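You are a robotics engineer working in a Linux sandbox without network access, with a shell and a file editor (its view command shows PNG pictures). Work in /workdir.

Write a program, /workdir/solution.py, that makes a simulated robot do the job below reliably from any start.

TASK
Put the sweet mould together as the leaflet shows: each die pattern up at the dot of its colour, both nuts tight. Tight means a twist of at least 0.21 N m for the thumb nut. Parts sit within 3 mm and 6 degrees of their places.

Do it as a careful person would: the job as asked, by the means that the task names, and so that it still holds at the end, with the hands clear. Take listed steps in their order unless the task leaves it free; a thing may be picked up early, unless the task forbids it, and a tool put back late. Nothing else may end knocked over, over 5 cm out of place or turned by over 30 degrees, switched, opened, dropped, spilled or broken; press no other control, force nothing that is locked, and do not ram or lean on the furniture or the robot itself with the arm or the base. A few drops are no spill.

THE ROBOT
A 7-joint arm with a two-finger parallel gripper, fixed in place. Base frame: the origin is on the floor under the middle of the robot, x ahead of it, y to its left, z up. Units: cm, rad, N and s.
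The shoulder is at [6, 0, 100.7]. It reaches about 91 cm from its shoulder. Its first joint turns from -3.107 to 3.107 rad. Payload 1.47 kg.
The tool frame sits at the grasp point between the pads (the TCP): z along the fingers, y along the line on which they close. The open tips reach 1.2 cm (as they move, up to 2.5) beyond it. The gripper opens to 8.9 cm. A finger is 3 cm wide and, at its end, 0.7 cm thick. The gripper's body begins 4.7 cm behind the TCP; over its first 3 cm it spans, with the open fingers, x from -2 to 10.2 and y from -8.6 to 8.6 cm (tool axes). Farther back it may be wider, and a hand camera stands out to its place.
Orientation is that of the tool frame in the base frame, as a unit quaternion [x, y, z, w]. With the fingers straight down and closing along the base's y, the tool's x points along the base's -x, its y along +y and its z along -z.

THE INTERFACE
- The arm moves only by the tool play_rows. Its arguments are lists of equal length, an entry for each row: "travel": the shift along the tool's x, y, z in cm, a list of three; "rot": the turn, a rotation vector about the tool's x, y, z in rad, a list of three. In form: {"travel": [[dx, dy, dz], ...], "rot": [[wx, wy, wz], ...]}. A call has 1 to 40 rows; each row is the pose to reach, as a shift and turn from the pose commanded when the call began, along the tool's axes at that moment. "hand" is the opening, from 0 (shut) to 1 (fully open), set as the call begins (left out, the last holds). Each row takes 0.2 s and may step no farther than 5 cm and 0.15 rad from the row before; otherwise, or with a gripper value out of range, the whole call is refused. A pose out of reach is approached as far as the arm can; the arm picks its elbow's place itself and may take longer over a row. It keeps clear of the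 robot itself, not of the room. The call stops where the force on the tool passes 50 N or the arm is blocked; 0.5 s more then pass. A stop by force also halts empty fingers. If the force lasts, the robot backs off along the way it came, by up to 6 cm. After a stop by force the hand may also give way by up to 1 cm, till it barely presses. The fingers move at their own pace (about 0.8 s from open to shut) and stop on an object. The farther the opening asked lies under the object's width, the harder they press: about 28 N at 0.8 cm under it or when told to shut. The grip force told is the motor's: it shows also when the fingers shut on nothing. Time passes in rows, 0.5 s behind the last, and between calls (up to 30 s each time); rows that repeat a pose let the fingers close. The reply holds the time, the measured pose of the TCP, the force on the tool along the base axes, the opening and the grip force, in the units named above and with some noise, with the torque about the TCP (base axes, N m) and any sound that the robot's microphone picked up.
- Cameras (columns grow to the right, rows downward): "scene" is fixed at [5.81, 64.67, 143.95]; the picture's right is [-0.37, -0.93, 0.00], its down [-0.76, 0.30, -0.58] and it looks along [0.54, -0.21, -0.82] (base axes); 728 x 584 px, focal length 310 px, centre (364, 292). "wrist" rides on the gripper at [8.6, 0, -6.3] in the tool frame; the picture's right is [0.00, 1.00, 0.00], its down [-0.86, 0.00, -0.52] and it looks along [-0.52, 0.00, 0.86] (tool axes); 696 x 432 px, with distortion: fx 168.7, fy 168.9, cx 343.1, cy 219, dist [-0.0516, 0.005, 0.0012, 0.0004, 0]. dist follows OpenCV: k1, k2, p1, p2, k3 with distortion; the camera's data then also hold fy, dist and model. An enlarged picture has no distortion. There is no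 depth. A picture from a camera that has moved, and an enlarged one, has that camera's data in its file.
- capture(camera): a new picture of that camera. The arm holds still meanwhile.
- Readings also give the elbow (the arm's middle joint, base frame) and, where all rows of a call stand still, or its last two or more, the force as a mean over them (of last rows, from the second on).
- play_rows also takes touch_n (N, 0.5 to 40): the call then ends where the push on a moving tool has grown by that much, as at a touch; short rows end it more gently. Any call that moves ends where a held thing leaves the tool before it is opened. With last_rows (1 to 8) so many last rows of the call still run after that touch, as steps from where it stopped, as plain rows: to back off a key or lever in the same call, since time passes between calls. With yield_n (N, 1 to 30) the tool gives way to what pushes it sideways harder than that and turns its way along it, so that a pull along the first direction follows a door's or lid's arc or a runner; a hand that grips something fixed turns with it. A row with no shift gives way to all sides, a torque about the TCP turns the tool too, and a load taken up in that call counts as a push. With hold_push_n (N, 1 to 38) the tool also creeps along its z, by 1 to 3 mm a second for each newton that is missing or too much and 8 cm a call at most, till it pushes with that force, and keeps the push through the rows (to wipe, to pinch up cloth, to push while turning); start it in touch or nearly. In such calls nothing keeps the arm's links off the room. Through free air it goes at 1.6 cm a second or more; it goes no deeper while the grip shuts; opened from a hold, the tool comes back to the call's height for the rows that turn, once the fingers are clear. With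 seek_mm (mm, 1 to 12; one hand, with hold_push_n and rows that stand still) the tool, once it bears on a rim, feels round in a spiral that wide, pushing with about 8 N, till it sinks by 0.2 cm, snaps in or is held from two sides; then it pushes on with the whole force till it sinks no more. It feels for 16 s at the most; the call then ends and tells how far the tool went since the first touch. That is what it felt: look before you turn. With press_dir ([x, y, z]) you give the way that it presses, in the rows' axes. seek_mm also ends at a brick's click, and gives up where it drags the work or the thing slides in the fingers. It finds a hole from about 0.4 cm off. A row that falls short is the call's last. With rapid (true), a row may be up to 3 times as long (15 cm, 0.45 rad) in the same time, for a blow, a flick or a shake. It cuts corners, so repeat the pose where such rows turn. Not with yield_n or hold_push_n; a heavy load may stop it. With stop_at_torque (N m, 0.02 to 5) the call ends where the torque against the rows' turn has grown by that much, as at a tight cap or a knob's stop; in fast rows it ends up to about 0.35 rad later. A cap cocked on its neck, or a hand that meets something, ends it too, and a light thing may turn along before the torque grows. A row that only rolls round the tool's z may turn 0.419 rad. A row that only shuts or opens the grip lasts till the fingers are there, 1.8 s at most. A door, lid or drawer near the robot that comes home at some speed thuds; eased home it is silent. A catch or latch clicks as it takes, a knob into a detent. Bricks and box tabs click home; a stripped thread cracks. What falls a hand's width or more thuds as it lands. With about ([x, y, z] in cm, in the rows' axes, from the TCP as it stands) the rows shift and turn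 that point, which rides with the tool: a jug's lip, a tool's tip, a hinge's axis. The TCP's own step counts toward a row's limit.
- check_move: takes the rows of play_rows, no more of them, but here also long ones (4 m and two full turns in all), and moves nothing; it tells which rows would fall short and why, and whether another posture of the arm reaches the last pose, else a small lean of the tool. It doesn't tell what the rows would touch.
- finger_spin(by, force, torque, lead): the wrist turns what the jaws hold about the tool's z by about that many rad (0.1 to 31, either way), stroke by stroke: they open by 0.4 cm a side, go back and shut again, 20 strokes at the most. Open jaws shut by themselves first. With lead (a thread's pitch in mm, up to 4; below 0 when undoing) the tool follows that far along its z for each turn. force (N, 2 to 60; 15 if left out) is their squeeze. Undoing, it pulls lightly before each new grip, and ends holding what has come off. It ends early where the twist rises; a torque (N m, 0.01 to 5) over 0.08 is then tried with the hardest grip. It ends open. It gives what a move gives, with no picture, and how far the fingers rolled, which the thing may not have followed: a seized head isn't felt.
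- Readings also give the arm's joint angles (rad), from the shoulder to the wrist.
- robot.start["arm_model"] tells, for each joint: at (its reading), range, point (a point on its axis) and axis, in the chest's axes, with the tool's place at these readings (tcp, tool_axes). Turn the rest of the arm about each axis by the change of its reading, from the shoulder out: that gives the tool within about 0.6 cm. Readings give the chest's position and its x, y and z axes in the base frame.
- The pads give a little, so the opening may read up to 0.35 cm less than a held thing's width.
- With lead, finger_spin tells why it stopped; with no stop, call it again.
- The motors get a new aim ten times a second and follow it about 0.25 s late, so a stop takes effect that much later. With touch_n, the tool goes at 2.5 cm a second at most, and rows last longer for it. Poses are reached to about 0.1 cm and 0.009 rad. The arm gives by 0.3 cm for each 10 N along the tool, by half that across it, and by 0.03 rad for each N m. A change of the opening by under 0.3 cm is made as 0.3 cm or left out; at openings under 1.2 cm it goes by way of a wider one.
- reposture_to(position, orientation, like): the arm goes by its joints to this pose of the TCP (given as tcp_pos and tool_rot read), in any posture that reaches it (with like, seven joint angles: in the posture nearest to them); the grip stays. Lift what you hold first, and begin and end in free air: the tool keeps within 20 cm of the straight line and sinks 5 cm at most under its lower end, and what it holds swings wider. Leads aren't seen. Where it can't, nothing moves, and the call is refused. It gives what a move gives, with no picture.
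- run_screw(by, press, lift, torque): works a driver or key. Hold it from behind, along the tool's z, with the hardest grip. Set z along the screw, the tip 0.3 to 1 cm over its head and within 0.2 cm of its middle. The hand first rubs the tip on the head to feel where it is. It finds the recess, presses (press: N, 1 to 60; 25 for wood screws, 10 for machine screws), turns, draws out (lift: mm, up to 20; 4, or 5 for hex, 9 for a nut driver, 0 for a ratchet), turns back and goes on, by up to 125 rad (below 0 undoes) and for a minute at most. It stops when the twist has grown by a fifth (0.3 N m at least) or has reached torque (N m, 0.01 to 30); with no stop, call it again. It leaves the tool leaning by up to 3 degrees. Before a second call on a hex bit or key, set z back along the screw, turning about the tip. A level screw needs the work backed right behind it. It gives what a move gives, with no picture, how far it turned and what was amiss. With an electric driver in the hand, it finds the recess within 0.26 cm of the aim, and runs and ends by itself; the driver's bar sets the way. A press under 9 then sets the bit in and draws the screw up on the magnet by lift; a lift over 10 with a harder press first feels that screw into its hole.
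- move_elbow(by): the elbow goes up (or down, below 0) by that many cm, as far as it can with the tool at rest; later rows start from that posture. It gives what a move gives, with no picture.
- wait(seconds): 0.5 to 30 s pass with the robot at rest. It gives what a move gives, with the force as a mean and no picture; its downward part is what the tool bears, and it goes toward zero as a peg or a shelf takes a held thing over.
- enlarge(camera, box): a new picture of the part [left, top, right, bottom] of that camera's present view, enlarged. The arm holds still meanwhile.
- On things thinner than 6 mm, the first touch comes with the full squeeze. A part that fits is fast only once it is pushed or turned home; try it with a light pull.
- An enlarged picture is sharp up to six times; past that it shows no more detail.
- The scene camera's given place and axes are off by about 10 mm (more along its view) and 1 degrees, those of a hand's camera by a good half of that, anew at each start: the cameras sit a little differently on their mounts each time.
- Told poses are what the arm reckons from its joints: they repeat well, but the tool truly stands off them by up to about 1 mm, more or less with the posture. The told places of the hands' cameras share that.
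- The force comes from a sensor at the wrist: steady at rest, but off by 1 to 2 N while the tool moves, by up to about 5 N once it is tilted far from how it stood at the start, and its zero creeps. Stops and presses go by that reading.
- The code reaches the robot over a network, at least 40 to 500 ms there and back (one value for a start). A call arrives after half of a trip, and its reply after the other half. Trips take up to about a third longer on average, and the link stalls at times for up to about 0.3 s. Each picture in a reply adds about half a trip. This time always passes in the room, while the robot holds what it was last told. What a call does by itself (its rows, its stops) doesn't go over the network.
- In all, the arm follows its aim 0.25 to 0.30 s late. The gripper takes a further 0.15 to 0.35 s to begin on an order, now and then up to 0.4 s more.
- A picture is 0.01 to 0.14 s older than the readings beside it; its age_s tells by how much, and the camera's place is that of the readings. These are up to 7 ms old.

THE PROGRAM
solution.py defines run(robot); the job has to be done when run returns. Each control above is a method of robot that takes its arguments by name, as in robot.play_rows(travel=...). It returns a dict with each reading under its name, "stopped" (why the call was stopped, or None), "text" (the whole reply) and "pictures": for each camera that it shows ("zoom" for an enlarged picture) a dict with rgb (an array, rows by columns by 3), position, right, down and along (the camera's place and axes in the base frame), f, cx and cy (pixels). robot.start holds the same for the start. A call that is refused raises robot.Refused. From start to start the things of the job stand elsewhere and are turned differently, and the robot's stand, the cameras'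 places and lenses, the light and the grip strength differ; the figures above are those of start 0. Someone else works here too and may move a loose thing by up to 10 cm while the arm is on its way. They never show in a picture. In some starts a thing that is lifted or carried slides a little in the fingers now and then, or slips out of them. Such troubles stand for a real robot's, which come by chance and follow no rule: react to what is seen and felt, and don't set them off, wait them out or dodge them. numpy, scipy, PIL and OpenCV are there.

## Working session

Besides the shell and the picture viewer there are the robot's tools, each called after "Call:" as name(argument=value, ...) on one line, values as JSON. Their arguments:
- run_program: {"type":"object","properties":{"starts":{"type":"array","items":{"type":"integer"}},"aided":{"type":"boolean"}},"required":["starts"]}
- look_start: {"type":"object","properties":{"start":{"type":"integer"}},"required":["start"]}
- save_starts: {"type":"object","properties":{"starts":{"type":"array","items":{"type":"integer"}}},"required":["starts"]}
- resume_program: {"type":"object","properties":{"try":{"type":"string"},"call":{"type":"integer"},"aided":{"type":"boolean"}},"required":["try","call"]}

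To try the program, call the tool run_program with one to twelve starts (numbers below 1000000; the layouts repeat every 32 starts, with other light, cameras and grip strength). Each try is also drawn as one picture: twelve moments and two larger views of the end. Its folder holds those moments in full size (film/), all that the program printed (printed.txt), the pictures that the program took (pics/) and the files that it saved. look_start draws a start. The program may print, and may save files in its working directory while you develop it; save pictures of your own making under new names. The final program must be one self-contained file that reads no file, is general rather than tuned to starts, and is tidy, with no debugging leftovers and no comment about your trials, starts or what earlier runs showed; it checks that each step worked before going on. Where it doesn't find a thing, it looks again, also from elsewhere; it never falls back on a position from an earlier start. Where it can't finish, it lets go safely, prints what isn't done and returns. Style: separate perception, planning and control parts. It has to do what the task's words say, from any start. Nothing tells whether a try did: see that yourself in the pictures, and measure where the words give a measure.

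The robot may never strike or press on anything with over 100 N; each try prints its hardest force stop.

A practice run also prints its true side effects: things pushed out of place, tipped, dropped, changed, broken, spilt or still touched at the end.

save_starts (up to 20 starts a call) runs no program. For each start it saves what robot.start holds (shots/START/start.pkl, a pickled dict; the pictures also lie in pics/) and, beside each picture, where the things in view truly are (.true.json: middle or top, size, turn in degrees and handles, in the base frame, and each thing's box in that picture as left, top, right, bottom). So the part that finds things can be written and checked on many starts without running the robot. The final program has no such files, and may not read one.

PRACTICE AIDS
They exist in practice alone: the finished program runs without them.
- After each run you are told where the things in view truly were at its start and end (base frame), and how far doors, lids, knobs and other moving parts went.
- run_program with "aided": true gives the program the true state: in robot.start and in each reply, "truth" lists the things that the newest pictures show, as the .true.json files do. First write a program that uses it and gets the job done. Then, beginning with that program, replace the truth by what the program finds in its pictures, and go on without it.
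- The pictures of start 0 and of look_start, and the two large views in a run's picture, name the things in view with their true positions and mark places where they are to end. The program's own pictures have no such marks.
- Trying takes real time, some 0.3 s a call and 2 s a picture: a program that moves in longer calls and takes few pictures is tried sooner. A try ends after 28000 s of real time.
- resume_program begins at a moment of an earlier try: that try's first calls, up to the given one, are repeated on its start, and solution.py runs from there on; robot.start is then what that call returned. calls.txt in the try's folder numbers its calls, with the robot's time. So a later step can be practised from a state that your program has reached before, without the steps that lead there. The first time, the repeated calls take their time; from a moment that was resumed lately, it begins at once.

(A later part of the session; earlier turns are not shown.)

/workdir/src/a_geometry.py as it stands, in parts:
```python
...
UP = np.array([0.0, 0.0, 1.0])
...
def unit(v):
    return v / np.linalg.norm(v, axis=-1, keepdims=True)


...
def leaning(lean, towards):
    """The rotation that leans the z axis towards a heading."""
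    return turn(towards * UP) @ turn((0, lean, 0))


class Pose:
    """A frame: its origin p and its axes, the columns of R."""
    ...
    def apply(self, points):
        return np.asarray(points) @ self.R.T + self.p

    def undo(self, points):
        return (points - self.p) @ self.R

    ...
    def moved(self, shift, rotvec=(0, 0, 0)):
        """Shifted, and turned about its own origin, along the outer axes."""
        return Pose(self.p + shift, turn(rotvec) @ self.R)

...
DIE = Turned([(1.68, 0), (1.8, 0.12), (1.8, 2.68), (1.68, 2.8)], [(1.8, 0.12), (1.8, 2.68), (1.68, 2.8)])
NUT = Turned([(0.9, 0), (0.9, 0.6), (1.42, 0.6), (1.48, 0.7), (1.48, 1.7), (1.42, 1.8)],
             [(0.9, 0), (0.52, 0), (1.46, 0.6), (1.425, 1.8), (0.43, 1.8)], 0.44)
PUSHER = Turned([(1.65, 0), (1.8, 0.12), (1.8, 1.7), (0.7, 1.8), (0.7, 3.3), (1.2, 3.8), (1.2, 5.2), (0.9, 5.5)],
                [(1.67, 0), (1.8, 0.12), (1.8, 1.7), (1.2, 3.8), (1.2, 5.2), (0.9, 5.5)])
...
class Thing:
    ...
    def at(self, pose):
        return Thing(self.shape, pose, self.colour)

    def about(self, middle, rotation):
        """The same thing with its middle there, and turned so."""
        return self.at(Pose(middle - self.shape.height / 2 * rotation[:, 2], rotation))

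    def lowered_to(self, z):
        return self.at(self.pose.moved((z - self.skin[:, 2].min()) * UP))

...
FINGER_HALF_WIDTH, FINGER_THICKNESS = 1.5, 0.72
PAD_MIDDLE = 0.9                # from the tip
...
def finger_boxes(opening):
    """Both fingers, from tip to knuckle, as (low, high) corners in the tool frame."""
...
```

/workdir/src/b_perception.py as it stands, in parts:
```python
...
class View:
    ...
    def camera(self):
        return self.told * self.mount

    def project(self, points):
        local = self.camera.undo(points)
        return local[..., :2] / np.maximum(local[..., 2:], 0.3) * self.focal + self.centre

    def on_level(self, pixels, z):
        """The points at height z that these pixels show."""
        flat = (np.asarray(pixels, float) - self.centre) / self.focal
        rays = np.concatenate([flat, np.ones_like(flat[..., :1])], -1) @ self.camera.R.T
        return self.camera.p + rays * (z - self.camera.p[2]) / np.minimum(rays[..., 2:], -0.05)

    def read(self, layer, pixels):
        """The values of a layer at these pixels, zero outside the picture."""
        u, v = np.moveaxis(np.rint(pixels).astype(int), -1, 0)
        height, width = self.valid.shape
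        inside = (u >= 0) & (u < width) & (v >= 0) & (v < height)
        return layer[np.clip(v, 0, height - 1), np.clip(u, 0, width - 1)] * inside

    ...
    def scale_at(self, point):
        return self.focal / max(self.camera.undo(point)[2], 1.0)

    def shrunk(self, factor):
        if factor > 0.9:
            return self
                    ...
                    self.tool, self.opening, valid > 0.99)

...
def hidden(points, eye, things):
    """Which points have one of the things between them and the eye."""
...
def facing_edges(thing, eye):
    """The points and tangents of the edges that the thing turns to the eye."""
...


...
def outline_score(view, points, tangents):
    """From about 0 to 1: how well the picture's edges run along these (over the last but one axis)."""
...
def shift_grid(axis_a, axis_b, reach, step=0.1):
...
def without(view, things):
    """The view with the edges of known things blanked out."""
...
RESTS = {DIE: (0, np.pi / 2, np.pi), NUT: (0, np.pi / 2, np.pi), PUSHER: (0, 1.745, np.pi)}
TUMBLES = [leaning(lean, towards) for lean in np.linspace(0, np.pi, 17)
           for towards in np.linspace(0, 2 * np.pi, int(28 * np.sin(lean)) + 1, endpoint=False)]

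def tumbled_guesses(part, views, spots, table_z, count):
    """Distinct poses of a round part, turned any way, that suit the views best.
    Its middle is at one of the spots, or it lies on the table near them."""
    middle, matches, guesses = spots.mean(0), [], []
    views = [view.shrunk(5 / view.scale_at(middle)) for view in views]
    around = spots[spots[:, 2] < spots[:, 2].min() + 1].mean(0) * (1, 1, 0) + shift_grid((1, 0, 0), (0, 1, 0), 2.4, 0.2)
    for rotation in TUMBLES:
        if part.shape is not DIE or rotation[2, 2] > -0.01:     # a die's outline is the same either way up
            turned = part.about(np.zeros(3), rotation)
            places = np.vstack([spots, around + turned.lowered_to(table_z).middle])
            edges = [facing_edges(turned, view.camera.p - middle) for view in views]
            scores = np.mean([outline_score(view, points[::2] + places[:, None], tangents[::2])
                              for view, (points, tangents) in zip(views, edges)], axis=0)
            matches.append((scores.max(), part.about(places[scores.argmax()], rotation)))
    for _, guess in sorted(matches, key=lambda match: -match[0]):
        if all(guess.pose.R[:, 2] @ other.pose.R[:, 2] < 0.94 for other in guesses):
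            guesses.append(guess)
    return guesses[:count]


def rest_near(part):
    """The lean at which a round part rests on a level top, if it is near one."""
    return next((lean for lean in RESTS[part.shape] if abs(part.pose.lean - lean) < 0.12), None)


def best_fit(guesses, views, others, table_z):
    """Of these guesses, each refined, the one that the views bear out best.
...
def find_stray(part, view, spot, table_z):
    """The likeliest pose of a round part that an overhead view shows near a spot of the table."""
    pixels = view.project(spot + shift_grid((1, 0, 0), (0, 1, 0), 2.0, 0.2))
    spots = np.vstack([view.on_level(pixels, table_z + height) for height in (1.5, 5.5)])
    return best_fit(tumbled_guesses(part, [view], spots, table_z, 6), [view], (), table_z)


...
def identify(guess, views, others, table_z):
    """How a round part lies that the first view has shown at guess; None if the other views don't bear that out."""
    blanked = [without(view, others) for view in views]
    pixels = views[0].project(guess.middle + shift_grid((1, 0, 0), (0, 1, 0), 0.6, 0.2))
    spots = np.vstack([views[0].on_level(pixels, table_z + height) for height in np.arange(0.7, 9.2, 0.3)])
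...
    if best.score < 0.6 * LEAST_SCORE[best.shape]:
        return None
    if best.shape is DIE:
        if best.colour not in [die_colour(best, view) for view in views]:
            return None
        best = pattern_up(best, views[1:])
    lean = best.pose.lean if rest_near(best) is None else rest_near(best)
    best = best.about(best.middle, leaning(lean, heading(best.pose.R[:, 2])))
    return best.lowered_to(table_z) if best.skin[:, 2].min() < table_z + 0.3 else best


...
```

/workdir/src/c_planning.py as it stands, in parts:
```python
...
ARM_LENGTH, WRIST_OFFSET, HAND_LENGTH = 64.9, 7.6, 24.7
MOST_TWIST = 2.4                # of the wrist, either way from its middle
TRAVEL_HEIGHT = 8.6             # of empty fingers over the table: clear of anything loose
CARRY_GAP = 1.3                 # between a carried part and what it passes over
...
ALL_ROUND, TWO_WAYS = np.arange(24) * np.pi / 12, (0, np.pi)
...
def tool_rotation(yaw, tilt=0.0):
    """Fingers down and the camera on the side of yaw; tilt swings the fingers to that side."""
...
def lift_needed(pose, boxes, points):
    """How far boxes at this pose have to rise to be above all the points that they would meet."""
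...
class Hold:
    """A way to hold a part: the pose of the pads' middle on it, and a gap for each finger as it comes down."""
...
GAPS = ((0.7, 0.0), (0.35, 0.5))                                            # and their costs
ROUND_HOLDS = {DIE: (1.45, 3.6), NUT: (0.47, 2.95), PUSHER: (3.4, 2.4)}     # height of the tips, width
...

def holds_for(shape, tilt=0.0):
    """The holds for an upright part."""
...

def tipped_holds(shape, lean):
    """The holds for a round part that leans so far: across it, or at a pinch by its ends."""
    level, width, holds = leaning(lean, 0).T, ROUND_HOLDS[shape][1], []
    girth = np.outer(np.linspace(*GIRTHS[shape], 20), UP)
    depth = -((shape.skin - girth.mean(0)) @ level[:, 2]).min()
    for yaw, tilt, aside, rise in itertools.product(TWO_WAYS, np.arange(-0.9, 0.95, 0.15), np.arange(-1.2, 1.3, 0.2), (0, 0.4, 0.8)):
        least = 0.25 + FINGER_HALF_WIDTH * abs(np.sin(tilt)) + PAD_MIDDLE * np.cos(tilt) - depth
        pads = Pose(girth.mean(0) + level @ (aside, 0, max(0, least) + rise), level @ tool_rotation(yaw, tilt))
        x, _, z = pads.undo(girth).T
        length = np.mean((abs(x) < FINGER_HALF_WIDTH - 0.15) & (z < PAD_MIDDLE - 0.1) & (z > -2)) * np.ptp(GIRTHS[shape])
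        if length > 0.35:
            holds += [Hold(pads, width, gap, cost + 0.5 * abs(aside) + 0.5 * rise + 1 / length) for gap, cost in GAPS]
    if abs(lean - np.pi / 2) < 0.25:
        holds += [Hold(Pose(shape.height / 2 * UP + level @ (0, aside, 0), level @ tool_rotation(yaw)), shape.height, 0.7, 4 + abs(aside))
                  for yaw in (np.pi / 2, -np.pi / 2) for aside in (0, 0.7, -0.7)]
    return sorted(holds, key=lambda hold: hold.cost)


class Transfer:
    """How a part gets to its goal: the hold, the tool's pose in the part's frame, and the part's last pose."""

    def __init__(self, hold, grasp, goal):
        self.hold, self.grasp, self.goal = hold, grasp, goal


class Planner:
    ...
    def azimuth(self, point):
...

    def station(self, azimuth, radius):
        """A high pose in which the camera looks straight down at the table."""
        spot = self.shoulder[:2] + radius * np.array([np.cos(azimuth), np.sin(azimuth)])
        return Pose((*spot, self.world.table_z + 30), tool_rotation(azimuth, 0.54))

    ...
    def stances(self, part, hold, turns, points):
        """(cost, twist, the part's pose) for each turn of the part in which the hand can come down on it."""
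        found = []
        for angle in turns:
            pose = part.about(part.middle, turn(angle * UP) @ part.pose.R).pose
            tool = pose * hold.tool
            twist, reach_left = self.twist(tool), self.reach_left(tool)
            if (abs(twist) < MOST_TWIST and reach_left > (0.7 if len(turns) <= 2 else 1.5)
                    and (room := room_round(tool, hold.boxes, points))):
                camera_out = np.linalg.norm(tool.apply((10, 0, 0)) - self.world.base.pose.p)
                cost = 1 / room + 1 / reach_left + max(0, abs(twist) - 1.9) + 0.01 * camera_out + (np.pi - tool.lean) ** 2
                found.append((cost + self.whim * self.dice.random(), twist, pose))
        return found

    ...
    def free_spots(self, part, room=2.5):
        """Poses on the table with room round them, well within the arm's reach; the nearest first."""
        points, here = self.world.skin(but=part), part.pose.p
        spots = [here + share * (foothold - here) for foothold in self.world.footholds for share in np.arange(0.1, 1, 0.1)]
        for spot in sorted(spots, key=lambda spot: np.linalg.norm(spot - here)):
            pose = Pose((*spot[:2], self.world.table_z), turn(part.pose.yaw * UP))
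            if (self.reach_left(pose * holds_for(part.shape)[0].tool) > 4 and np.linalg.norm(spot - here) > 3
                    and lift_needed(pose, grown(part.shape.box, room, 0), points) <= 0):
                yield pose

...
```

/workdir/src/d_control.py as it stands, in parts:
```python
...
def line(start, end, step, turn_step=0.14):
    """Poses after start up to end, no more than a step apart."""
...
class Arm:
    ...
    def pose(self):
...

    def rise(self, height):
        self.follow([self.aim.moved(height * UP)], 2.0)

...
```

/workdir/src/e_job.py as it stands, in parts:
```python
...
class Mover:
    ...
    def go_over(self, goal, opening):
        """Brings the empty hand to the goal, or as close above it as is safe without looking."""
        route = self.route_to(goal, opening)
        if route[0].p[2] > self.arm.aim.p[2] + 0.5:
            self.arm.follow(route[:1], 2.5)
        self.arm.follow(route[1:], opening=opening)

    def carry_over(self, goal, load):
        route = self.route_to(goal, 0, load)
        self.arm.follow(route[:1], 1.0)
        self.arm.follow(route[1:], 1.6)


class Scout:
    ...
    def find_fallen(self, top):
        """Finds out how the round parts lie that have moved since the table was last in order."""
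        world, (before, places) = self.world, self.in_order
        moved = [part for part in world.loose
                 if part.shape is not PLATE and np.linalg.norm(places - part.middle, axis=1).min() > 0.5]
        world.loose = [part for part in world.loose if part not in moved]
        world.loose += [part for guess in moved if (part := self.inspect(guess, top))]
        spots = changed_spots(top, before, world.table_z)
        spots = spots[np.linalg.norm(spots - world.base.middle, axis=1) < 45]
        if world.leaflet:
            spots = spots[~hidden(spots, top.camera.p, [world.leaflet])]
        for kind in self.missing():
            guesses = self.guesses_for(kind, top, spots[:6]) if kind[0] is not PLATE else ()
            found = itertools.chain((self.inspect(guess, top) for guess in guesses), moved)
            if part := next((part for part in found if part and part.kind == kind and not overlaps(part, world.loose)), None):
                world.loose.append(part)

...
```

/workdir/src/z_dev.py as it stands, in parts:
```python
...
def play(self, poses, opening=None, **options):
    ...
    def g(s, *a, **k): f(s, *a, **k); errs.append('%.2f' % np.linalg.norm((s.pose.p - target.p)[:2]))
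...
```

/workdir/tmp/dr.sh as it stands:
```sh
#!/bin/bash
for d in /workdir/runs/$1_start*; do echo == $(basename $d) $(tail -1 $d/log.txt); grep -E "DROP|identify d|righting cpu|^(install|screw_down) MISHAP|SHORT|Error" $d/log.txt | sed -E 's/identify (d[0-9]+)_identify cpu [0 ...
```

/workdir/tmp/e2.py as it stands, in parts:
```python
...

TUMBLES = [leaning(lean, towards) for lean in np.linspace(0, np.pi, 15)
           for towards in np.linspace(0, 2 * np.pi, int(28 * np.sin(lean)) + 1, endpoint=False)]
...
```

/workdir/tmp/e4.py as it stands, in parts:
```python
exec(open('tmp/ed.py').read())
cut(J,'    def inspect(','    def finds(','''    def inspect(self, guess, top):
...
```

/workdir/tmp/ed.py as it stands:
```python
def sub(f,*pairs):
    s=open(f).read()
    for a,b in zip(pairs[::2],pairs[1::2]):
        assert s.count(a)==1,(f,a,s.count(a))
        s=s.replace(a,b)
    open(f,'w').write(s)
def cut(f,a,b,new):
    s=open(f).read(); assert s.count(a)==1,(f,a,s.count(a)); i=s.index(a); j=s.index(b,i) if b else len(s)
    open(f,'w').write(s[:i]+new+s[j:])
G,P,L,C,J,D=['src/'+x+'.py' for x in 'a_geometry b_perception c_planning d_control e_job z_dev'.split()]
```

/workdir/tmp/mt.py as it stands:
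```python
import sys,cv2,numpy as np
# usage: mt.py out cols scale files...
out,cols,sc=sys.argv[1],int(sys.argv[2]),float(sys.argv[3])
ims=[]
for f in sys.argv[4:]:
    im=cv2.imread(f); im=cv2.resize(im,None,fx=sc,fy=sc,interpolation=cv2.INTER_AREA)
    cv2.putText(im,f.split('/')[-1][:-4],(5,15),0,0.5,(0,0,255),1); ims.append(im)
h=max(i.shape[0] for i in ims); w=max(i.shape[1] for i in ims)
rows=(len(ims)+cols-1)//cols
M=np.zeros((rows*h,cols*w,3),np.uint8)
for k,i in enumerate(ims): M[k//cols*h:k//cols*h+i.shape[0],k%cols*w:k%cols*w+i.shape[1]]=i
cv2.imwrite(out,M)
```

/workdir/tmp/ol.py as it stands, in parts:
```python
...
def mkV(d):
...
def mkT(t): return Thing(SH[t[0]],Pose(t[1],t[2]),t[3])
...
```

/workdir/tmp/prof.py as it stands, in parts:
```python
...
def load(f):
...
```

Call:
run_program(starts=[34,36,39,45], aided=true)

```text
start 34: the program ran to its end; ended at 2480 s after 1158 calls; force stops 0; side effects: sp pusher0 on the floor; picture: runs/021_start34/film.png
truly, at the start (base frame, cm): pink die middle [52.0, 52.1, 75.4], turned 113.0 degrees; green die middle [50.2, 44.6, 75.4], turned -114.0 degrees; yellow die middle [63.1, 40.6, 75.4], turned -18.0 degrees; mould plate middle [46.9, 23.0, 75.5], turned -101.0 degrees; wooden pusher middle [60.2, -10.2, 76.8], turned 25.0 degrees; wooden pusher middle [60.2, 0.5, 76.8], turned -58.0 degrees; wooden pusher middle [46.6, 4.8, 76.8], turned -31.0 degrees; thumb nut middle [51.7, -6.7, 74.9], turned -15.0 degrees; thumb nut middle [52.0, -11.9, 74.9], turned 90.0 degrees
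truly, at the end (base frame, cm): green die middle [61.2, 21.6, 77.0], turned -144.0 degrees; yellow die middle [61.2, 16.0, 77.0], turned -34.0 degrees; mould plate middle [61.2, 21.6, 78.3], turned -90.0 degrees; wooden pusher middle [11.4, 22.9, 1.6], turned 75.0 degrees; wooden pusher middle [18.4, 10.5, 7.3], turned -172.0 degrees; wooden pusher middle [61.2, 27.1, 81.1], turned -16.0 degrees; thumb nut middle [61.2, 32.0, 80.7], turned -51.0 degrees; thumb nut middle [61.2, 11.0, 80.7], turned -108.0 degrees
putting on thumb nut 1: dropped on purpose
putting on thumb nut 2: dropped on purpose
fitting pusher 1: dropped on purpose
fitting pusher 2: dropped on purpose
fitting pusher 2: it can't be found
fitting pusher 2: it can't be found
fitting pusher 2: it can't be found
fitting pusher 2: it can't be found
fitting pusher 2: it can't be found
fitting pusher 2: it can't be found
Not done: fitting pusher 2, and the steps after it.

start 36: the program ran to its end; ended at 1961 s after 783 calls; force stops 0; side effects: none; picture: runs/021_start36/film.png
truly, at the start (base frame, cm): pink die middle [-1.7, 67.1, 75.4], turned -95.0 degrees; green die middle [7.5, 63.7, 75.4], turned 73.0 degrees; yellow die middle [17.6, 78.7, 75.4], turned -160.0 degrees; mould plate middle [18.2, 48.9, 75.5], turned 124.0 degrees; wooden pusher middle [55.5, 31.1, 76.8], turned -172.0 degrees; wooden pusher middle [30.8, 34.0, 76.8], turned -173.0 degrees; wooden pusher middle [55.6, 41.8, 76.8], turned 158.0 degrees; thumb nut middle [41.3, 37.0, 74.9], turned -16.0 degrees; thumb nut middle [47.1, 23.9, 74.9], turned -76.0 degrees
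truly, at the end (base frame, cm): mould plate middle [31.7, 55.0, 78.3], turned 135.0 degrees; wooden pusher middle [55.5, 31.1, 76.8], turned -172.0 degrees; wooden pusher middle [30.8, 34.0, 76.8], turned -173.0 degrees; wooden pusher middle [55.6, 41.8, 76.8], turned 158.0 degrees; thumb nut middle [17.1, 54.6, 75.5], turned -101.0 degrees; thumb nut middle [24.2, 62.4, 80.7], turned -44.0 degrees
fitting the pink die: it isn't where it was
putting on thumb nut 1: dropped on purpose
putting on thumb nut 2: it can't be found
putting on thumb nut 2: it can't be found
putting on thumb nut 2: it can't be found
putting on thumb nut 2: it can't be found
putting on thumb nut 2: it can't be found
putting on thumb nut 2: it can't be found
putting on thumb nut 2: the arm was stopped: stopped in row 9: the arm was blocked (arm near the robot's body); the commanded pose is now the measured one
Not done: putting on thumb nut 2, and the steps after it.

start 39: the program ran to its end; ended at 2510 s after 1293 calls; force stops 0; side effects: none; picture: runs/021_start39/film.png
truly, at the start (base frame, cm): pink die middle [12.2, 44.9, 75.4], turned -89.0 degrees; green die middle [26.2, 54.3, 75.4], turned 60.0 degrees; yellow die middle [29.3, 62.7, 75.4], turned -66.0 degrees; mould plate middle [27.9, 30.5, 75.5], turned -41.0 degrees; wooden pusher middle [44.0, 19.6, 76.8], turned 29.0 degrees; wooden pusher middle [73.8, 17.8, 76.8], turned 83.0 degrees; wooden pusher middle [59.8, 23.1, 76.8], turned 78.0 degrees; thumb nut middle [48.9, 11.6, 74.9], turned -114.0 degrees; thumb nut middle [52.6, 19.0, 74.9], turned 60.0 degrees
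truly, at the end (base frame, cm): yellow die middle [46.1, 33.4, 77.0], turned -96.0 degrees; mould plate middle [42.2, 37.3, 78.3], turned -45.0 degrees; wooden pusher middle [38.3, 41.2, 81.1], turned -20.0 degrees; wooden pusher middle [42.2, 37.2, 81.1], turned 114.0 degrees; wooden pusher middle [52.6, 47.2, 76.7], turned -172.0 degrees; thumb nut middle [49.6, 29.8, 80.7], turned -159.0 degrees; thumb nut middle [34.8, 44.7, 80.7], turned -16.0 degrees; mould leaflet middle [65.2, 50.8, 87.3], turned -41.0 degrees
putting on thumb nut 1: dropped on purpose
putting on thumb nut 1: the arm was stopped: stopped in row 5: the held thing left the tool; the commanded pose is now the measured one
putting on thumb nut 1: it isn't where it was
putting on thumb nut 2: dropped on purpose
putting on thumb nut 2: the arm was stopped: stopped in row 9: the held thing left the tool; the commanded pose is now the measured one
fitting pusher 1: dropped on purpose
fitting pusher 2: dropped on purpose
fitting pusher 3: it can't be found
fitting pusher 3: it can't be found
fitting pusher 3: it can't be found
fitting pusher 3: it can't be found
fitting pusher 3: it can't be found
fitting pusher 3: it can't be found
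fitting pusher 3: it can't be found
Not done: fitting pusher 3, and the steps after it.

start 45: the program ran to its end; ended at 450 s after 216 calls; force stops 0; side effects: none; picture: runs/021_start45/film.png
truly, at the start (base frame, cm): pink die middle [24.6, 61.8, 75.4], turned 152.0 degrees; green die middle [17.6, 55.8, 75.4], turned 146.0 degrees; yellow die middle [34.3, 62.1, 75.4], turned -70.0 degrees; mould plate middle [33.8, 37.8, 75.5], turned -47.0 degrees; wooden pusher middle [55.0, 43.6, 76.8], turned -34.0 degrees; wooden pusher middle [49.6, 26.1, 76.8], turned -27.0 degrees; wooden pusher middle [73.8, 28.6, 76.8], turned -132.0 degrees; thumb nut middle [58.9, 36.1, 74.9], turned -19.0 degrees; thumb nut middle [54.5, 8.9, 74.9], turned 169.0 degrees
truly, at the end (base frame, cm): pink die middle [38.3, 48.3, 77.0], turned 137.0 degrees; green die middle [42.2, 44.4, 77.0], turned 116.0 degrees; yellow die middle [46.1, 40.4, 77.0], turned -85.0 degrees; mould plate middle [42.2, 44.3, 78.3], turned -45.0 degrees; wooden pusher middle [55.0, 43.6, 76.8], turned -34.0 degrees; wooden pusher middle [49.6, 26.1, 76.8], turned -27.0 degrees; wooden pusher middle [73.8, 28.6, 76.8], turned -132.0 degrees; thumb nut middle [27.8, 60.7, 74.9], turned -112.0 degrees; thumb nut middle [54.5, 8.9, 74.9], turned 169.0 degrees
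putting on thumb nut 1: dropped on purpose
putting on thumb nut 1: the arm didn't get where it was sent
putting on thumb nut 1: the arm didn't get where it was sent
putting on thumb nut 1: the arm didn't get where it was sent
putting on thumb nut 1: the arm didn't get where it was sent
putting on thumb nut 1: the arm didn't get where it was sent
putting on thumb nut 1: the arm didn't get where it was sent
Not done: putting on thumb nut 1, and the steps after it.
```

```bash
cd /workdir && tmp/dr.sh 021 130 | awk '/^==/{n=0} n++<26'
```

```text
== 021_start34 end t 2480.4 cpu 1588.157472754
DROP thumb nut [-10.699 -1.298 8.614] goal [-10.471 -0.166 6.804]
install MISHAP dropped on purpose
 d036 0.71 lean 32 -> 0.66 lean 34 truth-err [-0.08 0.02 -0.04] tilt 33
 righting cpu 3.6 lean 0.59 -> 0.00 at [53.461 48.165 73.903] w 3.0 open 4.3 toollean 0.45 0.14 twists -0.93 -1.31
 d037 0.93 lean 0 -> 0.91 lean 0 truth-err [-0.13 0.03 -0.1 ] tilt 0
DROP thumb nut [11.947 4.089 8.761] goal [10.209 0.424 6.545]
install MISHAP dropped on purpose
 d049 0.71 lean 0 -> 0.70 lean 90 truth-err [-0.1 0.07 -0.12] tilt 90
 righting cpu 6.9 lean 1.57 -> 1.57 at [56.643 44.051 75.383] w 3.0 open 4.3 toollean 0.30 0.30 twists -0.10 -0.20
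 d052 0.79 lean 80 -> 0.44 lean 90 truth-err [-0.58 -0.25 -0.12] tilt 90
 righting cpu 2.2 lean 1.57 -> 1.57 at [53.174 45.72 75.383] w 3.0 open 4.3 toollean 0.15 0.15 twists -0.18 -0.24
 d054 0.74 lean 83 -> 0.66 lean 90 truth-err [-0.19 0.04 -0.12] tilt 90
 righting cpu 1.4 lean 1.57 -> 0.20 at [51.913 45.673 74.082] w 3.0 open 4.3 toollean 0.90 0.47 twists -0.26 1.82
 d055 0.90 lean 0 -> 0.92 lean 0 truth-err [-0.08 0.09 -0.1 ] tilt 0
DROP pusher [-5.362 -4.391 8.349] goal [-5.572 0.167 4.457]
install MISHAP dropped on purpose
 d068 0.36 lean 154 -> NO 0.01 truth-err [-7.81 51.44 -1.45] tilt 0
 d069 0.76 lean 141 -> NO -0.12 truth-err [17.29 29.91 -1.13] tilt 0
 d070 0.35 lean 142 -> NO 0.09 truth-err [-27.87 14.38 -1.63] tilt 0
 d078 0.38 lean 26 -> NO -0.22 truth-err [ 3.81 2.94 -5.65] tilt 0
 d079 0.36 lean 122 -> NO 0.15 truth-err [-42.54 -7.64 -4.68] tilt 0
 d080 0.42 lean 67 -> NO -0.50 truth-err [ -0.55 -10.94 -2.76] tilt 0
 d081 0.36 lean 156 -> NO 0.06 truth-err [-22.29 29.03 -5.78] tilt 0
DROP pusher [ 0.457 -3.255 9.418] goal [-0.1 0.147 4.316]
install MISHAP dropped on purpose
== 021_start36 end t 1961.0 cpu 886.422275986
install MISHAP it isn't where it was
 d010 0.92 lean 0 -> 0.87 lean 0 truth-err [ 0. -0.09 -0.01] tilt 0
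DROP thumb nut [-10.723 -1.125 8.621] goal [-10.514 0.048 6.687]
install MISHAP dropped on purpose
 d045 0.55 lean 6 -> NO 0.37 truth-err [-0.38 -0.4 -0.45] tilt 90
 d046 0.51 lean 87 -> NO 0.10 truth-err [-24.28 10.77 0.1 ] tilt 90
 d047 0.54 lean 47 -> NO 0.09 truth-err [15.52 20.65 -0.8 ] tilt 90
 d048 0.35 lean 67 -> NO -0.10 truth-err [11.81 6.75 0.01] tilt 90
 d049 0.36 lean 41 -> NO 0.07 truth-err [14.67 0.01 4.07] tilt 90
 d058 0.56 lean 21 -> NO -0.30 truth-err [ 0.31 4.27 -5.39] tilt 0
 d059 0.59 lean 22 -> NO 0.34 truth-err [ 0.34 -1.76 3.38] tilt 90
 d060 0.46 lean 136 -> NO 0.09 truth-err [-28.8 6.02 0.06] tilt 90
 d061 0.51 lean 114 -> NO -0.01 truth-err [ 9.52 -10.76 -4.93] tilt 0
install MISHAP it can't be found
 d063 0.54 lean 9 -> NO -0.32 truth-err [ 0.04 0.22 -1.12] tilt 0
 d064 0.54 lean 37 -> NO 0.29 truth-err [-0.06 -0.48 -0.45] tilt 90
 d065 0.46 lean 93 -> NO 0.15 truth-err [-26.09 10.12 -0.21] tilt 90
 d066 0.38 lean 81 -> NO 0.12 truth-err [ -3.2 -23.06 -0.11] tilt 90
install MISHAP it can't be found
 d068 0.56 lean 39 -> NO -0.01 truth-err [ 0.09 4.59 -5.25] tilt 0
 d069 0.54 lean 16 -> NO 0.37 truth-err [ 0.48 -2.22 4. ] tilt 90
 d070 0.46 lean 136 -> NO 0.09 truth-err [-28.7 5.96 0.11] tilt 90
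install MISHAP it can't be found
 d072 0.56 lean 31 -> NO -0.18 truth-err [ 0.15 4.55 -5.31] tilt 0
 d073 0.58 lean 36 -> NO 0.31 truth-err [-0.07 -0.33 -0.63] tilt 90
== 021_start39 end t 2509.8 cpu 1212.909812944
DROP thumb nut [-9.735 3.448 8.707] goal [-10.599 0.079 6.647]
install MISHAP dropped on purpose
 d035 0.86 lean 0 -> 0.76 lean 180 truth-err [-0.02 0.09 -0.03] tilt 180
 righting cpu 12.6 lean 3.14 -> 3.14 at [31.601 60.148 75.766] w 3.0 open 4.3 toollean 0.00 0.00 twists -0.17 -0.12
install MISHAP the held thing left the tool
 d037 0.84 lean 0 -> 0.78 lean 180 truth-err [ 0.05 0.1 -0.03] tilt 180
 righting cpu 11.5 lean 3.14 -> 3.14 at [31.635 60.109 75.766] w 3.0 open 4.3 toollean 0.00 0.00 twists -0.17 -0.64
 d039 0.78 lean 0 -> 0.79 lean 180 truth-err [ 0.03 0.03 -0.03] tilt 180
 righting cpu 1.4 lean 3.14 -> 1.87 at [30.556 61.864 75.854] w 3.0 open 4.3 toollean 0.90 0.37 twists -1.18 -1.70
 d041 0.95 lean 0 -> 0.93 lean 0 truth-err [ 0.05 0.08 -0.03] tilt 0
install MISHAP it isn't where it was
 d045 0.92 lean 0 -> 0.93 lean 0 truth-err [ 0.03 0.07 -0.03] tilt 0
DROP thumb nut [11.52 -0.258 8.642] goal [10.495 0.112 6.52 ]
install MISHAP dropped on purpose
 d057 0.93 lean 0 -> 0.63 lean 180 truth-err [ 0.08 0.11 -0.33] tilt 167
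 righting cpu 3.6 lean 3.14 -> 1.87 at [15.396 43.033 75.854] w 3.0 open 3.7 toollean 0.75 0.52 twists 2.12 1.76
 d059 0.91 lean 0 -> 0.74 lean 180 truth-err [ 0.08 0.01 -0.03] tilt 180
 righting cpu 2.2 lean 3.14 -> 1.87 at [15.761 43.696 75.854] w 3.0 open 4.3 toollean 0.90 0.37 twists -1.85 -1.86
 d061 0.94 lean 0 -> 0.91 lean 0 truth-err [-0.03 0.12 -0.03] tilt 0
install MISHAP the held thing left the tool
 d066 0.89 lean 0 -> 0.91 lean 0 truth-err [-0. 0.12 -0.03] tilt 0
DROP pusher [-5.957 -4.661 7.132] goal [-5.495 -0.002 4.454]
install MISHAP dropped on purpose
 d079 0.45 lean 177 -> 0.55 lean 100 truth-err [ 0.01 0.07 -0.04] tilt 100
 righting cpu 0.8 lean 1.75 -> 0.00 at [20.192 40.206 73.966] w 2.4 open 3.8 toollean 0.90 0.84 twists -0.87 -1.71
== 021_start45 end t 450.2 cpu 73.953335744
DROP thumb nut [-8.95 -4.988 7.834] goal [-10.489 -0.092 6.598]
install MISHAP dropped on purpose
 d037 0.97 lean 0 -> 0.73 lean 180 truth-err [-0.11 0.02 -0.03] tilt 180
 righting cpu 4.9 lean 3.14 -> 1.87 at [20.612 54.039 75.861] w 3.0 open 4.3 toollean 0.90 0.37 twists -0.84 -0.77
 SHORT [22.592 52.441 80.669] [21.318 54.447 80.438] [1.126, 1.353, 0.644, 0.435, 2.606, -1.518, -2.238] ['chest position: [-0.0, 
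install MISHAP the arm didn't get where it was sent
 SHORT [ 21.382 52.981 105.519] [ 20.98 52.942 106.929] [0.4, 2.046, 2.046, 1.148, 3.081, -1.122, -2.053] ['chest position: [-0.0,
 SHORT [ 20.962 53.061 138.669] [ 21.382 52.981 109.938] [0.775, 1.309, 2.642, 0.449, 2.641, -1.176, -1.449] ['chest position: [-0
install MISHAP the arm didn't get where it was sent
 SHORT [ 19.952 50.891 138.029] [ 28.737 27.921 105.258] [0.819, 1.323, 3.014, 0.522, 2.178, -1.323, -1.368] ['chest position: [-0
install MISHAP the arm didn't get where it was sent
 SHORT [ 14.132 43.161 134.109] [ 28.737 27.921 105.335] [0.728, 1.077, 2.608, 0.475, 2.381, -1.67, -1.545] ['chest position: [-0.
install MISHAP the arm didn't get where it was sent
 SHORT [ 14.202 42.911 134.049] [ 28.737 27.921 105.856] [0.705, 1.054, 2.51, 0.468, 2.473, -1.667, -1.571] ['chest position: [-0.
install MISHAP the arm didn't get where it was sent
 SHORT [ 14.342 42.661 133.939] [ 28.737 27.921 105.978] [0.696, 1.052, 2.508, 0.475, 2.471, -1.672, -1.578] ['chest position: [-0
install MISHAP the arm didn't get where it was sent
 SHORT [ 14.262 42.581 133.869] [ 13.678 39.266 105.846] [0.688, 1.038, 2.447, 0.468, 2.525, -1.672, -1.595] ['chest position: [-0
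```

```bash
cd /workdir && tmp/dr.sh 021 130 | awk '/^==/{s=($2=="021_start39")} s' | tail -n +25 | head -14; ls runs/021_start39/*changes.jpg | tail -8 | tr '\n' ' '; python3 - <<'E'
import pickle
d=pickle.load(open('/workdir/shots/0/start.pkl','rb'))['arm_model']
for k,v in d.items(): print(k,v)
E
python3 tmp/mt.py tmp/m.jpg 1 0.7 runs/021_start36/d045_identify.jpg runs/021_start36/d064_identify.jpg runs/021_start34/d052_identify.jpg $(ls runs/021_start39/*changes.jpg | tail -1)
```

```text
 d079 0.45 lean 177 -> 0.55 lean 100 truth-err [ 0.01 0.07 -0.04] tilt 100
 righting cpu 0.8 lean 1.75 -> 0.00 at [20.192 40.206 73.966] w 2.4 open 3.8 toollean 0.90 0.84 twists -0.87 -1.71
 d080 0.72 lean 0 -> 0.68 lean 0 truth-err [ 0.02 0.04 -0.08] tilt 0
DROP pusher [0.23 4.07 7.605] goal [ 0.025 -0.037 4.417]
install MISHAP dropped on purpose
 d092 0.63 lean 157 -> NO -0.12 truth-err [-3.64 5.53 -5.27] tilt 0
install MISHAP it can't be found
install MISHAP it can't be found
 d102 0.68 lean 147 -> NO -0.20 truth-err [-3.76 5.98 -5.4 ] tilt 0
install MISHAP it can't be found
 d104 0.68 lean 150 -> NO -0.19 truth-err [-3.67 5.1 -3.57] tilt 0
 d105 0.40 lean 77 -> NO -0.55 truth-err [-0.71 0.16 -1.78] tilt 0
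install MISHAP it can't be found
 d107 0.38 lean 168 -> NO -0.40 truth-err [-0.21 1.05 -3.95] tilt 0
runs/021_start39/d091_changes.jpg runs/021_start39/d099_changes.jpg runs/021_start39/d100_changes.jpg runs/021_start39/d101_changes.jpg runs/021_start39/d103_changes.jpg runs/021_start39/d106_changes.jpg runs/021_start39/d110_changes.jpg runs/021_start39/d113_changes.jpg at [1.46346, -0.6901, -0.79081, 2.08148, -0.46897, 1.58458, -2.34747]
range [[-3.05433, 3.05433], [-2.02458, 2.05949], [-3.05433, 3.05433], [-0.05236, 3.15905], [-3.05433, 3.05433], [-1.65806, 3.10669], [-3.05433, 3.05433]]
point [[6.0, 0.0, 0.0], [6.0, 0.0, 0.0], [4.0, -18.54, 22.6], [8.02, -16.11, 24.95], [34.45, 5.79, 32.33], [34.45, 5.79, 32.33], [39.77, 11.22, 22.62]]
axis [[0.0, 0.0, 1.0], [-0.9943, 0.1071, 0.0], [-0.0682, -0.6329, 0.7712], [-0.6405, 0.6204, 0.4526], [0.7006, 0.7134, 0.0137], [-0.7135, 0.7007, 0.0007], [-0.0006, 0.0004, -1.0]]
slides [False, False, False, False, False, False, False]
tcp [39.76, 11.23, 7.64]
tool_axes [[-1.0, -0.0003, 0.0006], [-0.0003, 1.0, 0.0004], [-0.0006, 0.0004, -1.0]]
```

View /workdir/tmp/m.jpg

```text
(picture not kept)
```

```bash
cd /workdir && cat > tmp/t1.py <<'E'
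exec(open('tmp/ol.py').read())
for f in sys.argv[1:]:
    d=pickle.load(open(f,'rb')); views=[mkV(v) for v in d['views']]; g=mkT(d['guess']); o=[mkT(t) for t in d['others']]
    T=min([t for t in d['truth'] if NM[g.shape].split()[-1] in t['name']],key=lambda t:np.linalg.norm(g.middle-t['centre']))
    c=np.array(T['centre'])+(0,0,d['z']-74); bl=[without(v,o) for v in views]
    G=[g.about(c,leaning(np.radians(T['tilt']),a)) for a in np.arange(0,6.28,.3)]
    b=best_fit(G,bl,o,d['z'])
    print(f[5:-13],'true-start best %.2f lean %.0f'%(b.score,np.degrees(b.pose.lean)),b.middle-c)
    for sc in (3,5,8,15):
        vs=[v.shrunk(sc/v.scale_at(c)) for v in bl]
        print('   scale',sc,np.array([outline_score(v,*facing_edges(b,v.camera.p)) for v in vs]))
    pixels = views[0].project(g.middle + shift_grid((1, 0, 0), (0, 1, 0), 0.6, 0.2))
    spots = np.vstack([views[0].on_level(pixels, d['z'] + height) for height in np.arange(0.7, 9.2, 0.3)])
    gs=tumbled_guesses(g,bl,spots,d['z'],40); vs=[v.shrunk(5/v.scale_at(c)) for v in bl]
    print('   ',' '.join('%.0f/%.0f/%.1f:%.2f'%(np.degrees(x.pose.lean),np.degrees(np.arccos(np.clip(x.pose.R[:,2]@b.pose.R[:,2],-1,1))),np.linalg.norm(x.middle-b.middle),np.mean([outline_score(v,*facing_edges(x,v.camera.p)) for v in vs])) for x in gs[:14]))
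E
python3 tmp/t1.py runs/021_start36/d{045,064}_identify.pkl runs/021_start34/d052_identify.pkl
```

```text
021_start36/d045 true-start best 0.60 lean 90 [-0.03 -0.11 -0.02]
   scale 3 [0.26 0.35 0.18 0.58]
   scale 5 [0.4  0.37 0.39 0.57]
   scale 8 [0.41 0.47 0.4  0.67]
   scale 15 [0.43 0.6  0.62 0.74]
    11/86/0.5:0.42 23/68/0.3:0.48 23/112/0.9:0.42 56/146/1.0:0.35 34/108/0.7:0.38 45/52/0.9:0.40 45/119/0.3:0.45 34/97/0.9:0.47 169/101/0.3:0.42 34/84/0.6:0.37 146/118/1.0:0.32 112/28/0.9:0.39 101/50/0.9:0.34 79/169/0.8:0.43
021_start36/d064 true-start best 0.57 lean 90 [-0.02 -0.09 -0.01]
   scale 3 [0.29 0.34 0.2  0.53]
   scale 5 [0.37 0.37 0.4  0.52]
   scale 8 [0.4  0.53 0.48 0.57]
   scale 15 [0.44 0.57 0.57 0.7 ]
    11/86/0.6:0.42 34/97/0.8:0.46 23/111/0.7:0.44 23/68/0.5:0.41 56/145/1.1:0.36 34/62/0.3:0.41 146/57/0.1:0.37 45/119/0.5:0.42 34/83/0.4:0.43 11/94/0.9:0.43 68/152/0.9:0.40 169/101/0.4:0.37 45/121/0.8:0.36 101/43/0.2:0.39
021_start34/d052 true-start best 0.67 lean 90 [-0.1   0.04  0.03]
   scale 3 [0.65 0.14 0.36 0.13]
   scale 5 [0.73 0.43 0.41 0.38]
   scale 8 [0.76 0.54 0.52 0.5 ]
   scale 15 [0.78 0.67 0.65 0.59]
    45/45/1.0:0.47 23/88/0.9:0.37 11/100/0.9:0.42 23/69/0.6:0.44 34/118/0.6:0.47 79/168/0.6:0.40 157/112/0.3:0.36 45/69/0.6:0.31 79/14/1.1:0.42 135/134/0.9:0.38 23/75/0.9:0.37 124/144/0.7:0.41 23/108/0.8:0.38 56/135/0.7:0.32
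```

```bash
cd /workdir && cat > tmp/e1.py <<'E'
exec(open('tmp/ed.py').read())
cut(P,'def tumbled_guesses','def rest_near','''def likeliest(part, views, trials, scale, count):
    """Distinct poses of a round part that suit the views best. Each trial is a rotation and places for the middle."""
    middle, matches, guesses = trials[0][1].mean(0), [], []
    views = [view.shrunk(scale / view.scale_at(middle)) for view in views]
    for rotation, places in trials:
        if part.shape is not DIE or rotation[2, 2] > -0.01:     # a die's outline is the same either way up
            edges = [facing_edges(part.about(np.zeros(3), rotation), view.camera.p - middle) for view in views]
            scores = np.mean([outline_score(view, points[::2] + places[:, None], tangents[::2])
                              for view, (points, tangents) in zip(views, edges)], axis=0)
            matches.append((scores.max(), part.about(places[scores.argmax()], rotation)))
    for _, guess in sorted(matches, key=lambda match: -match[0]):
        if all(guess.pose.R[:, 2] @ other.pose.R[:, 2] < 0.94 for other in guesses):
            guesses.append(guess)
    return guesses[:count]


def tumbled_guesses(part, views, spots):
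    """Likely poses of a round part that is turned any way, with its middle at one of the spots."""
    return likeliest(part, views, [(rotation, spots) for rotation in TUMBLES], 5, 8)


def resting_guesses(part, views, spot, table_z):
    """Likely poses of a round part that rests on the table, about where the first view shows that spot."""
    grid, trials = shift_grid((1, 0, 0), (0, 1, 0), 2.6, 0.13), []
    for lean in RESTS[part.shape]:
        height = part.about(spot, leaning(lean, 0)).lowered_to(table_z).middle[2]
        places = views[0].on_level(views[0].project(spot), height) + grid
        trials += [(leaning(lean, towards), places) for towards in np.arange(0, 2 * np.pi * np.sin(lean) + 0.01, 0.13)]
    return likeliest(part, views, trials, 9, 6)


''')
sub(P,'best_fit(tumbled_guesses(part, [view], spots, table_z, 6), [view], (), table_z)','best_fit(tumbled_guesses(part, [view], spots) + resting_guesses(part, [view], spot, table_z), [view], (), table_z)',
'''    best = best_fit([guess.at(guess.pose)] + tumbled_guesses(guess, blanked, spots, table_z, 10), blanked, others, table_z)
''','''    guesses = tumbled_guesses(guess, blanked, spots) + resting_guesses(guess, blanked, guess.middle, table_z)
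    best = best_fit([guess.at(guess.pose)] + guesses, blanked, others, table_z)
''','np.linspace(0, np.pi, 17)','np.linspace(0, np.pi, 15)')
sub(L,'''GIRTHS = {DIE: (0.1, 2.7), NUT: (0.7, 1.7), PUSHER: (3.8, 5.2)}             # heights between which it is that wide''',
'''GIRTHS = {DIE: [(3.6, 0.1, 2.7)], NUT: [(2.95, 0.7, 1.7)],                  # width, and from which height to which
          PUSHER: [(2.4, 3.8, 5.2), (3.6, 0.1, 1.7)]}''')
cut(L,'def tipped_holds','class Transfer','''def holds_across(shape, level, width, low, high):
    """The holds across one girth of a round part; level has the table's axes in the part's frame."""
    girth = np.outer(np.linspace(low, high, 20), UP)
    depth = -((shape.skin - girth.mean(0)) @ level[:, 2]).min()
    tilts, asides = np.arange(-0.9, 0.95, 0.15), np.arange(-1.2, 1.3, 0.2)
    for yaw, tilt, aside, rise in itertools.product(TWO_WAYS, tilts, asides, (0, 0.4, 0.8)):
        least = 0.25 + FINGER_HALF_WIDTH * abs(np.sin(tilt)) + PAD_MIDDLE * np.cos(tilt) - depth
        pads = Pose(girth.mean(0) + level @ (aside, 0, max(0, least) + rise), level @ tool_rotation(yaw, tilt))
        x, _, z = pads.undo(girth).T
        length = (high - low) * np.mean((abs(x) < FINGER_HALF_WIDTH - 0.15) & (z < PAD_MIDDLE - 0.1) & (z > -2))
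        for gap, cost in GAPS if length > 0.35 else ():
            hold = Hold(pads, width, gap, cost + 0.5 * abs(aside) + 0.5 * rise + 1 / length)
            if lift_needed(Pose((0, 0, 0), level.T) * hold.tool, finger_boxes(width + 0.2), shape.skin @ level) <= 0:
                yield hold


def tipped_holds(shape, lean):
    """The holds for a round part that leans so far: across it, or at a pinch by its ends."""
    level = leaning(lean, 0).T
    holds = [hold for girth in GIRTHS[shape] for hold in holds_across(shape, level, *girth)]
    if abs(lean - np.pi / 2) < 0.25:
        for yaw, aside in itertools.product((np.pi / 2, -np.pi / 2), (0, 0.7, -0.7)):
            pads = Pose(shape.height / 2 * UP + level @ (0, aside, 0), level @ tool_rotation(yaw))
            holds.append(Hold(pads, shape.height, 0.7, 4 + abs(aside)))
    return sorted(holds, key=lambda hold: hold.cost)


''')
sub(L,'''    def station(self''','''    def wrist_bend(self, tool):
        """The least angle that forearm and hand may make; the wrist flips over where that comes to nothing."""
        arm = tool.apply(-HAND_LENGTH * UP) - self.shoulder
        return np.arccos(unit(arm) @ tool.R[:, 2]) - np.arccos(min(1.0, np.linalg.norm(arm) / ARM_LENGTH))

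    def station(self''',
'''            if (abs(twist) < MOST_TWIST and reach_left > (0.7 if len(turns) <= 2 else 1.5)
                    and (room''','''            if (abs(twist) < MOST_TWIST and reach_left > (0.7 if len(turns) <= 2 else 1.5)
                    and self.wrist_bend(tool) > LEAST_BEND and (room''',
'''TRAVEL_HEIGHT =''','''LEAST_BEND = 0.3
TRAVEL_HEIGHT =''','holds_for(part.shape)[0].tool) > 4 and','holds_for(part.shape)[0].tool) > 1.6 * room and')
sub(J,'''        spots = spots[np.linalg.norm(spots - world.base.middle, axis=1) < 45]
        if world.leaflet:
            spots = spots[~hidden(spots, top.camera.p, [world.leaflet])]
''','''        spots = spots[(np.linalg.norm(spots - world.base.middle, axis=1) < 45)
                      & (np.linalg.norm((spots - self.planner.shoulder)[:, :2], axis=1) > 30)]
        if world.leaflet:
            tops = top.on_level(top.project(spots), world.table_z + PUSHER.height)
            spots = spots[~hidden(tops, top.camera.p, [world.leaflet])]
''','''    def carry_over(self''','''    def unwind(self):
        """Takes the arm back to the posture that it began in, if its wrist has flipped over."""
        if self.arm.reading["joint angles"][5] < 0:
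            planner, start = self.planner, self.arm.aim
            self.arm.play(line(start, start.moved(max(0, planner.world.table_z + 24 - start.p[2]) * UP), 2.0))
            self.arm.reposture(planner.station(planner.azimuth(start.p), 40).moved(8 * UP), planner.azimuth)

    def carry_over(self''','''        """Brings the empty hand to the goal, or as close above it as is safe without looking."""
''','''        """Brings the empty hand to the goal, or as close above it as is safe without looking."""
        self.unwind()
''')
sub(C,'''    def rise(self''','''    def reposture(self, target, azimuth):
        """Goes to a pose by the joints, in the first posture as swung round to it."""
        like = np.array(self.robot.start["joint angles"])
        like[0] += azimuth(target.p) - azimuth(np.array(self.robot.start["tcp_pos"]))
        like[6] = 0.0
        self.reading = self.robot.reposture_to(position=(target.p - self.bias).tolist(), like=like.tolist(),
                                               orientation=Rotation.from_matrix(target.R).as_quat().tolist())
        self.aim = self.pose

    def rise(self''')
E
python3 tmp/e1.py; python3 tmp/rt.py runs/021_start36/d{045,064}_identify.pkl runs/021_start34/d{036,049,052}_identify.pkl runs/021_start45/d037_identify.pkl runs/021_start39/d{035,057,079}_identify.pkl runs/020_start11/d{016,132}_identify.pkl runs/020_start13/d013_identify.pkl; grep -n "" runs/021_start45/calls.txt | tail -32 | cut -c1-110 | head -20; python3 - <<'E'
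import pickle,glob
for f in sorted(glob.glob('/workdir/shots/*/start.pkl'))[:16:2]:
    d=pickle.load(open(f,'rb')); print(d['joint angles'],d['tcp_pos'],d['elbow'])
E
```

```text
021s36/d045 mb nut true 90 err 0.1 | 4s 1.57->0.20 w 3.0 tool 0.45 0.92 cost 1.3 | upright True
021s36/d064 mb nut true 90 err 0.1 | 5s 1.57->0.20 w 3.0 tool 0.90 0.47 cost 1.6 | upright True
021s34/d036 mb nut true 33 err 0.1 | 10s 0.60->0.00 w 3.0 tool 0.45 0.15 cost 1.1 | upright True
021s34/d049 mb nut true 90 err 0.2 | 10s 1.57->1.57 w 3.0 tool 0.30 0.30 cost 1.0 | 12s 1.57->1.57 w 3.0 tool 0.30 0.30 cost 1.1 | 6s 1.57->0.40 w 3.0 tool 0.30 0.87 cost 1.4 
021s34/d052 mb nut true 90 err 0.2 | 4s 1.57->1.57 w 3.0 tool 0.30 0.30 cost 1.0 | 3s 1.57->0.20 w 3.0 tool 0.90 0.47 cost 1.6 | upright True
021s45/d037 mb nut true 180 err 0.1 | 5s 3.14->1.87 w 3.0 tool 0.90 0.37 cost 1.6 | 5s 1.57->1.57 w 3.0 tool 0.00 0.00 cost 1.0 | 4s 1.57->1.57 w 3.0 tool 0.00 0.00 cost 1.0 
021s39/d035 mb nut true 180 err 0.1 | 14s 3.14->3.14 w 3.0 tool 0.00 0.00 cost 1.3 | 4s 3.14->1.87 w 3.0 tool 0.90 0.37 cost 2.1 | 8s 1.57->0.40 w 3.0 tool 0.45 0.72 cost 1.5 
021s39/d057 mb nut true 167 err 0.2 | 14s 2.92->2.92 w 3.0 tool 0.15 0.15 cost 2.6 | 4s 3.14->1.87 w 3.0 tool 0.75 0.52 cost 2.3 | 8s 1.57->0.40 w 3.0 tool 0.45 0.72 cost 1.9 
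021s39/d079 pusher true 100 err 0.1 | 9s 1.75->1.57 w 3.6 tool 0.00 0.17 cost 0.6 | 9s 1.75->0.40 w 2.4 tool 0.45 0.90 cost 1.2 | upright True
020s11/d016 die true 180 err 0.2 | 3s 3.14->1.57 w 3.6 tool 0.90 0.67 cost 2.5 | 6s 1.57->0.20 w 3.6 tool 0.45 0.92 cost 0.9 | upright True
020s11/d132 pusher true 100 err 0.2 | 4s 1.75->0.00 w 2.4 tool 0.90 0.84 cost 2.1 | upright True
020s13/d013 die true 36 err 0.2 | 7s 0.63->0.00 w 3.6 tool 0.15 0.48 cost 1.2 | upright True
185:185 342.4 s enlarge
186:186 343.1 s enlarge
187:187 348.6 s play_rows
188:188 349.0 s enlarge
189:189 352.7 s play_rows
190:190 353.2 s enlarge
191:191 356.9 s play_rows
192:192 357.4 s enlarge
193:193 391.6 s play_rows
194:194 396.5 s play_rows
195:195 397.9 s play_rows
196:196 399.3 s play_rows
197:197 404.1 s play_rows
198:198 406.4 s play_rows
199:199 407.9 s play_rows
200:200 411.1 s play_rows
201:201 413.5 s play_rows
202:202 415.0 s play_rows
203:203 419.4 s play_rows
204:204 423.8 s play_rows
[1.464, -0.689, -0.791, 2.082, -0.469, 1.585, -2.347] [39.75, 11.22, 108.34] [8.0, -16.1, 125.61]
[1.443, -0.141, 0.01, 2.051, 0.002, 1.232, -1.689] [11.06, 43.23, 101.69] [6.11, 1.0, 130.41]
[-1.621, -0.764, 0.791, 1.991, 0.524, 1.721, 2.236] [38.69, -12.02, 111.5] [10.59, 17.39, 124.4]
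[1.04, -0.002, 0.007, 1.635, 0.0, 1.51, -2.094] [29.73, 41.11, 110.92] [8.6, 4.5, 129.99]
[-0.738, -0.255, 0.302, 1.953, 0.075, 1.435, 2.684] [43.64, -15.35, 108.61] [5.2, 2.9, 130.28]
[0.604, 0.021, 0.058, 1.815, -0.002, 1.306, -2.48] [44.35, 29.77, 103.76] [10.6, 3.6, 129.91]
[0.864, 0.068, 0.016, 1.543, -0.003, 1.529, -2.262] [37.59, 38.0, 111.25] [10.59, 5.49, 129.62]
[1.431, -0.225, 0.005, 2.155, 0.002, 1.211, -1.705] [11.49, 40.6, 100.97] [5.82, -1.39, 130.4]
```

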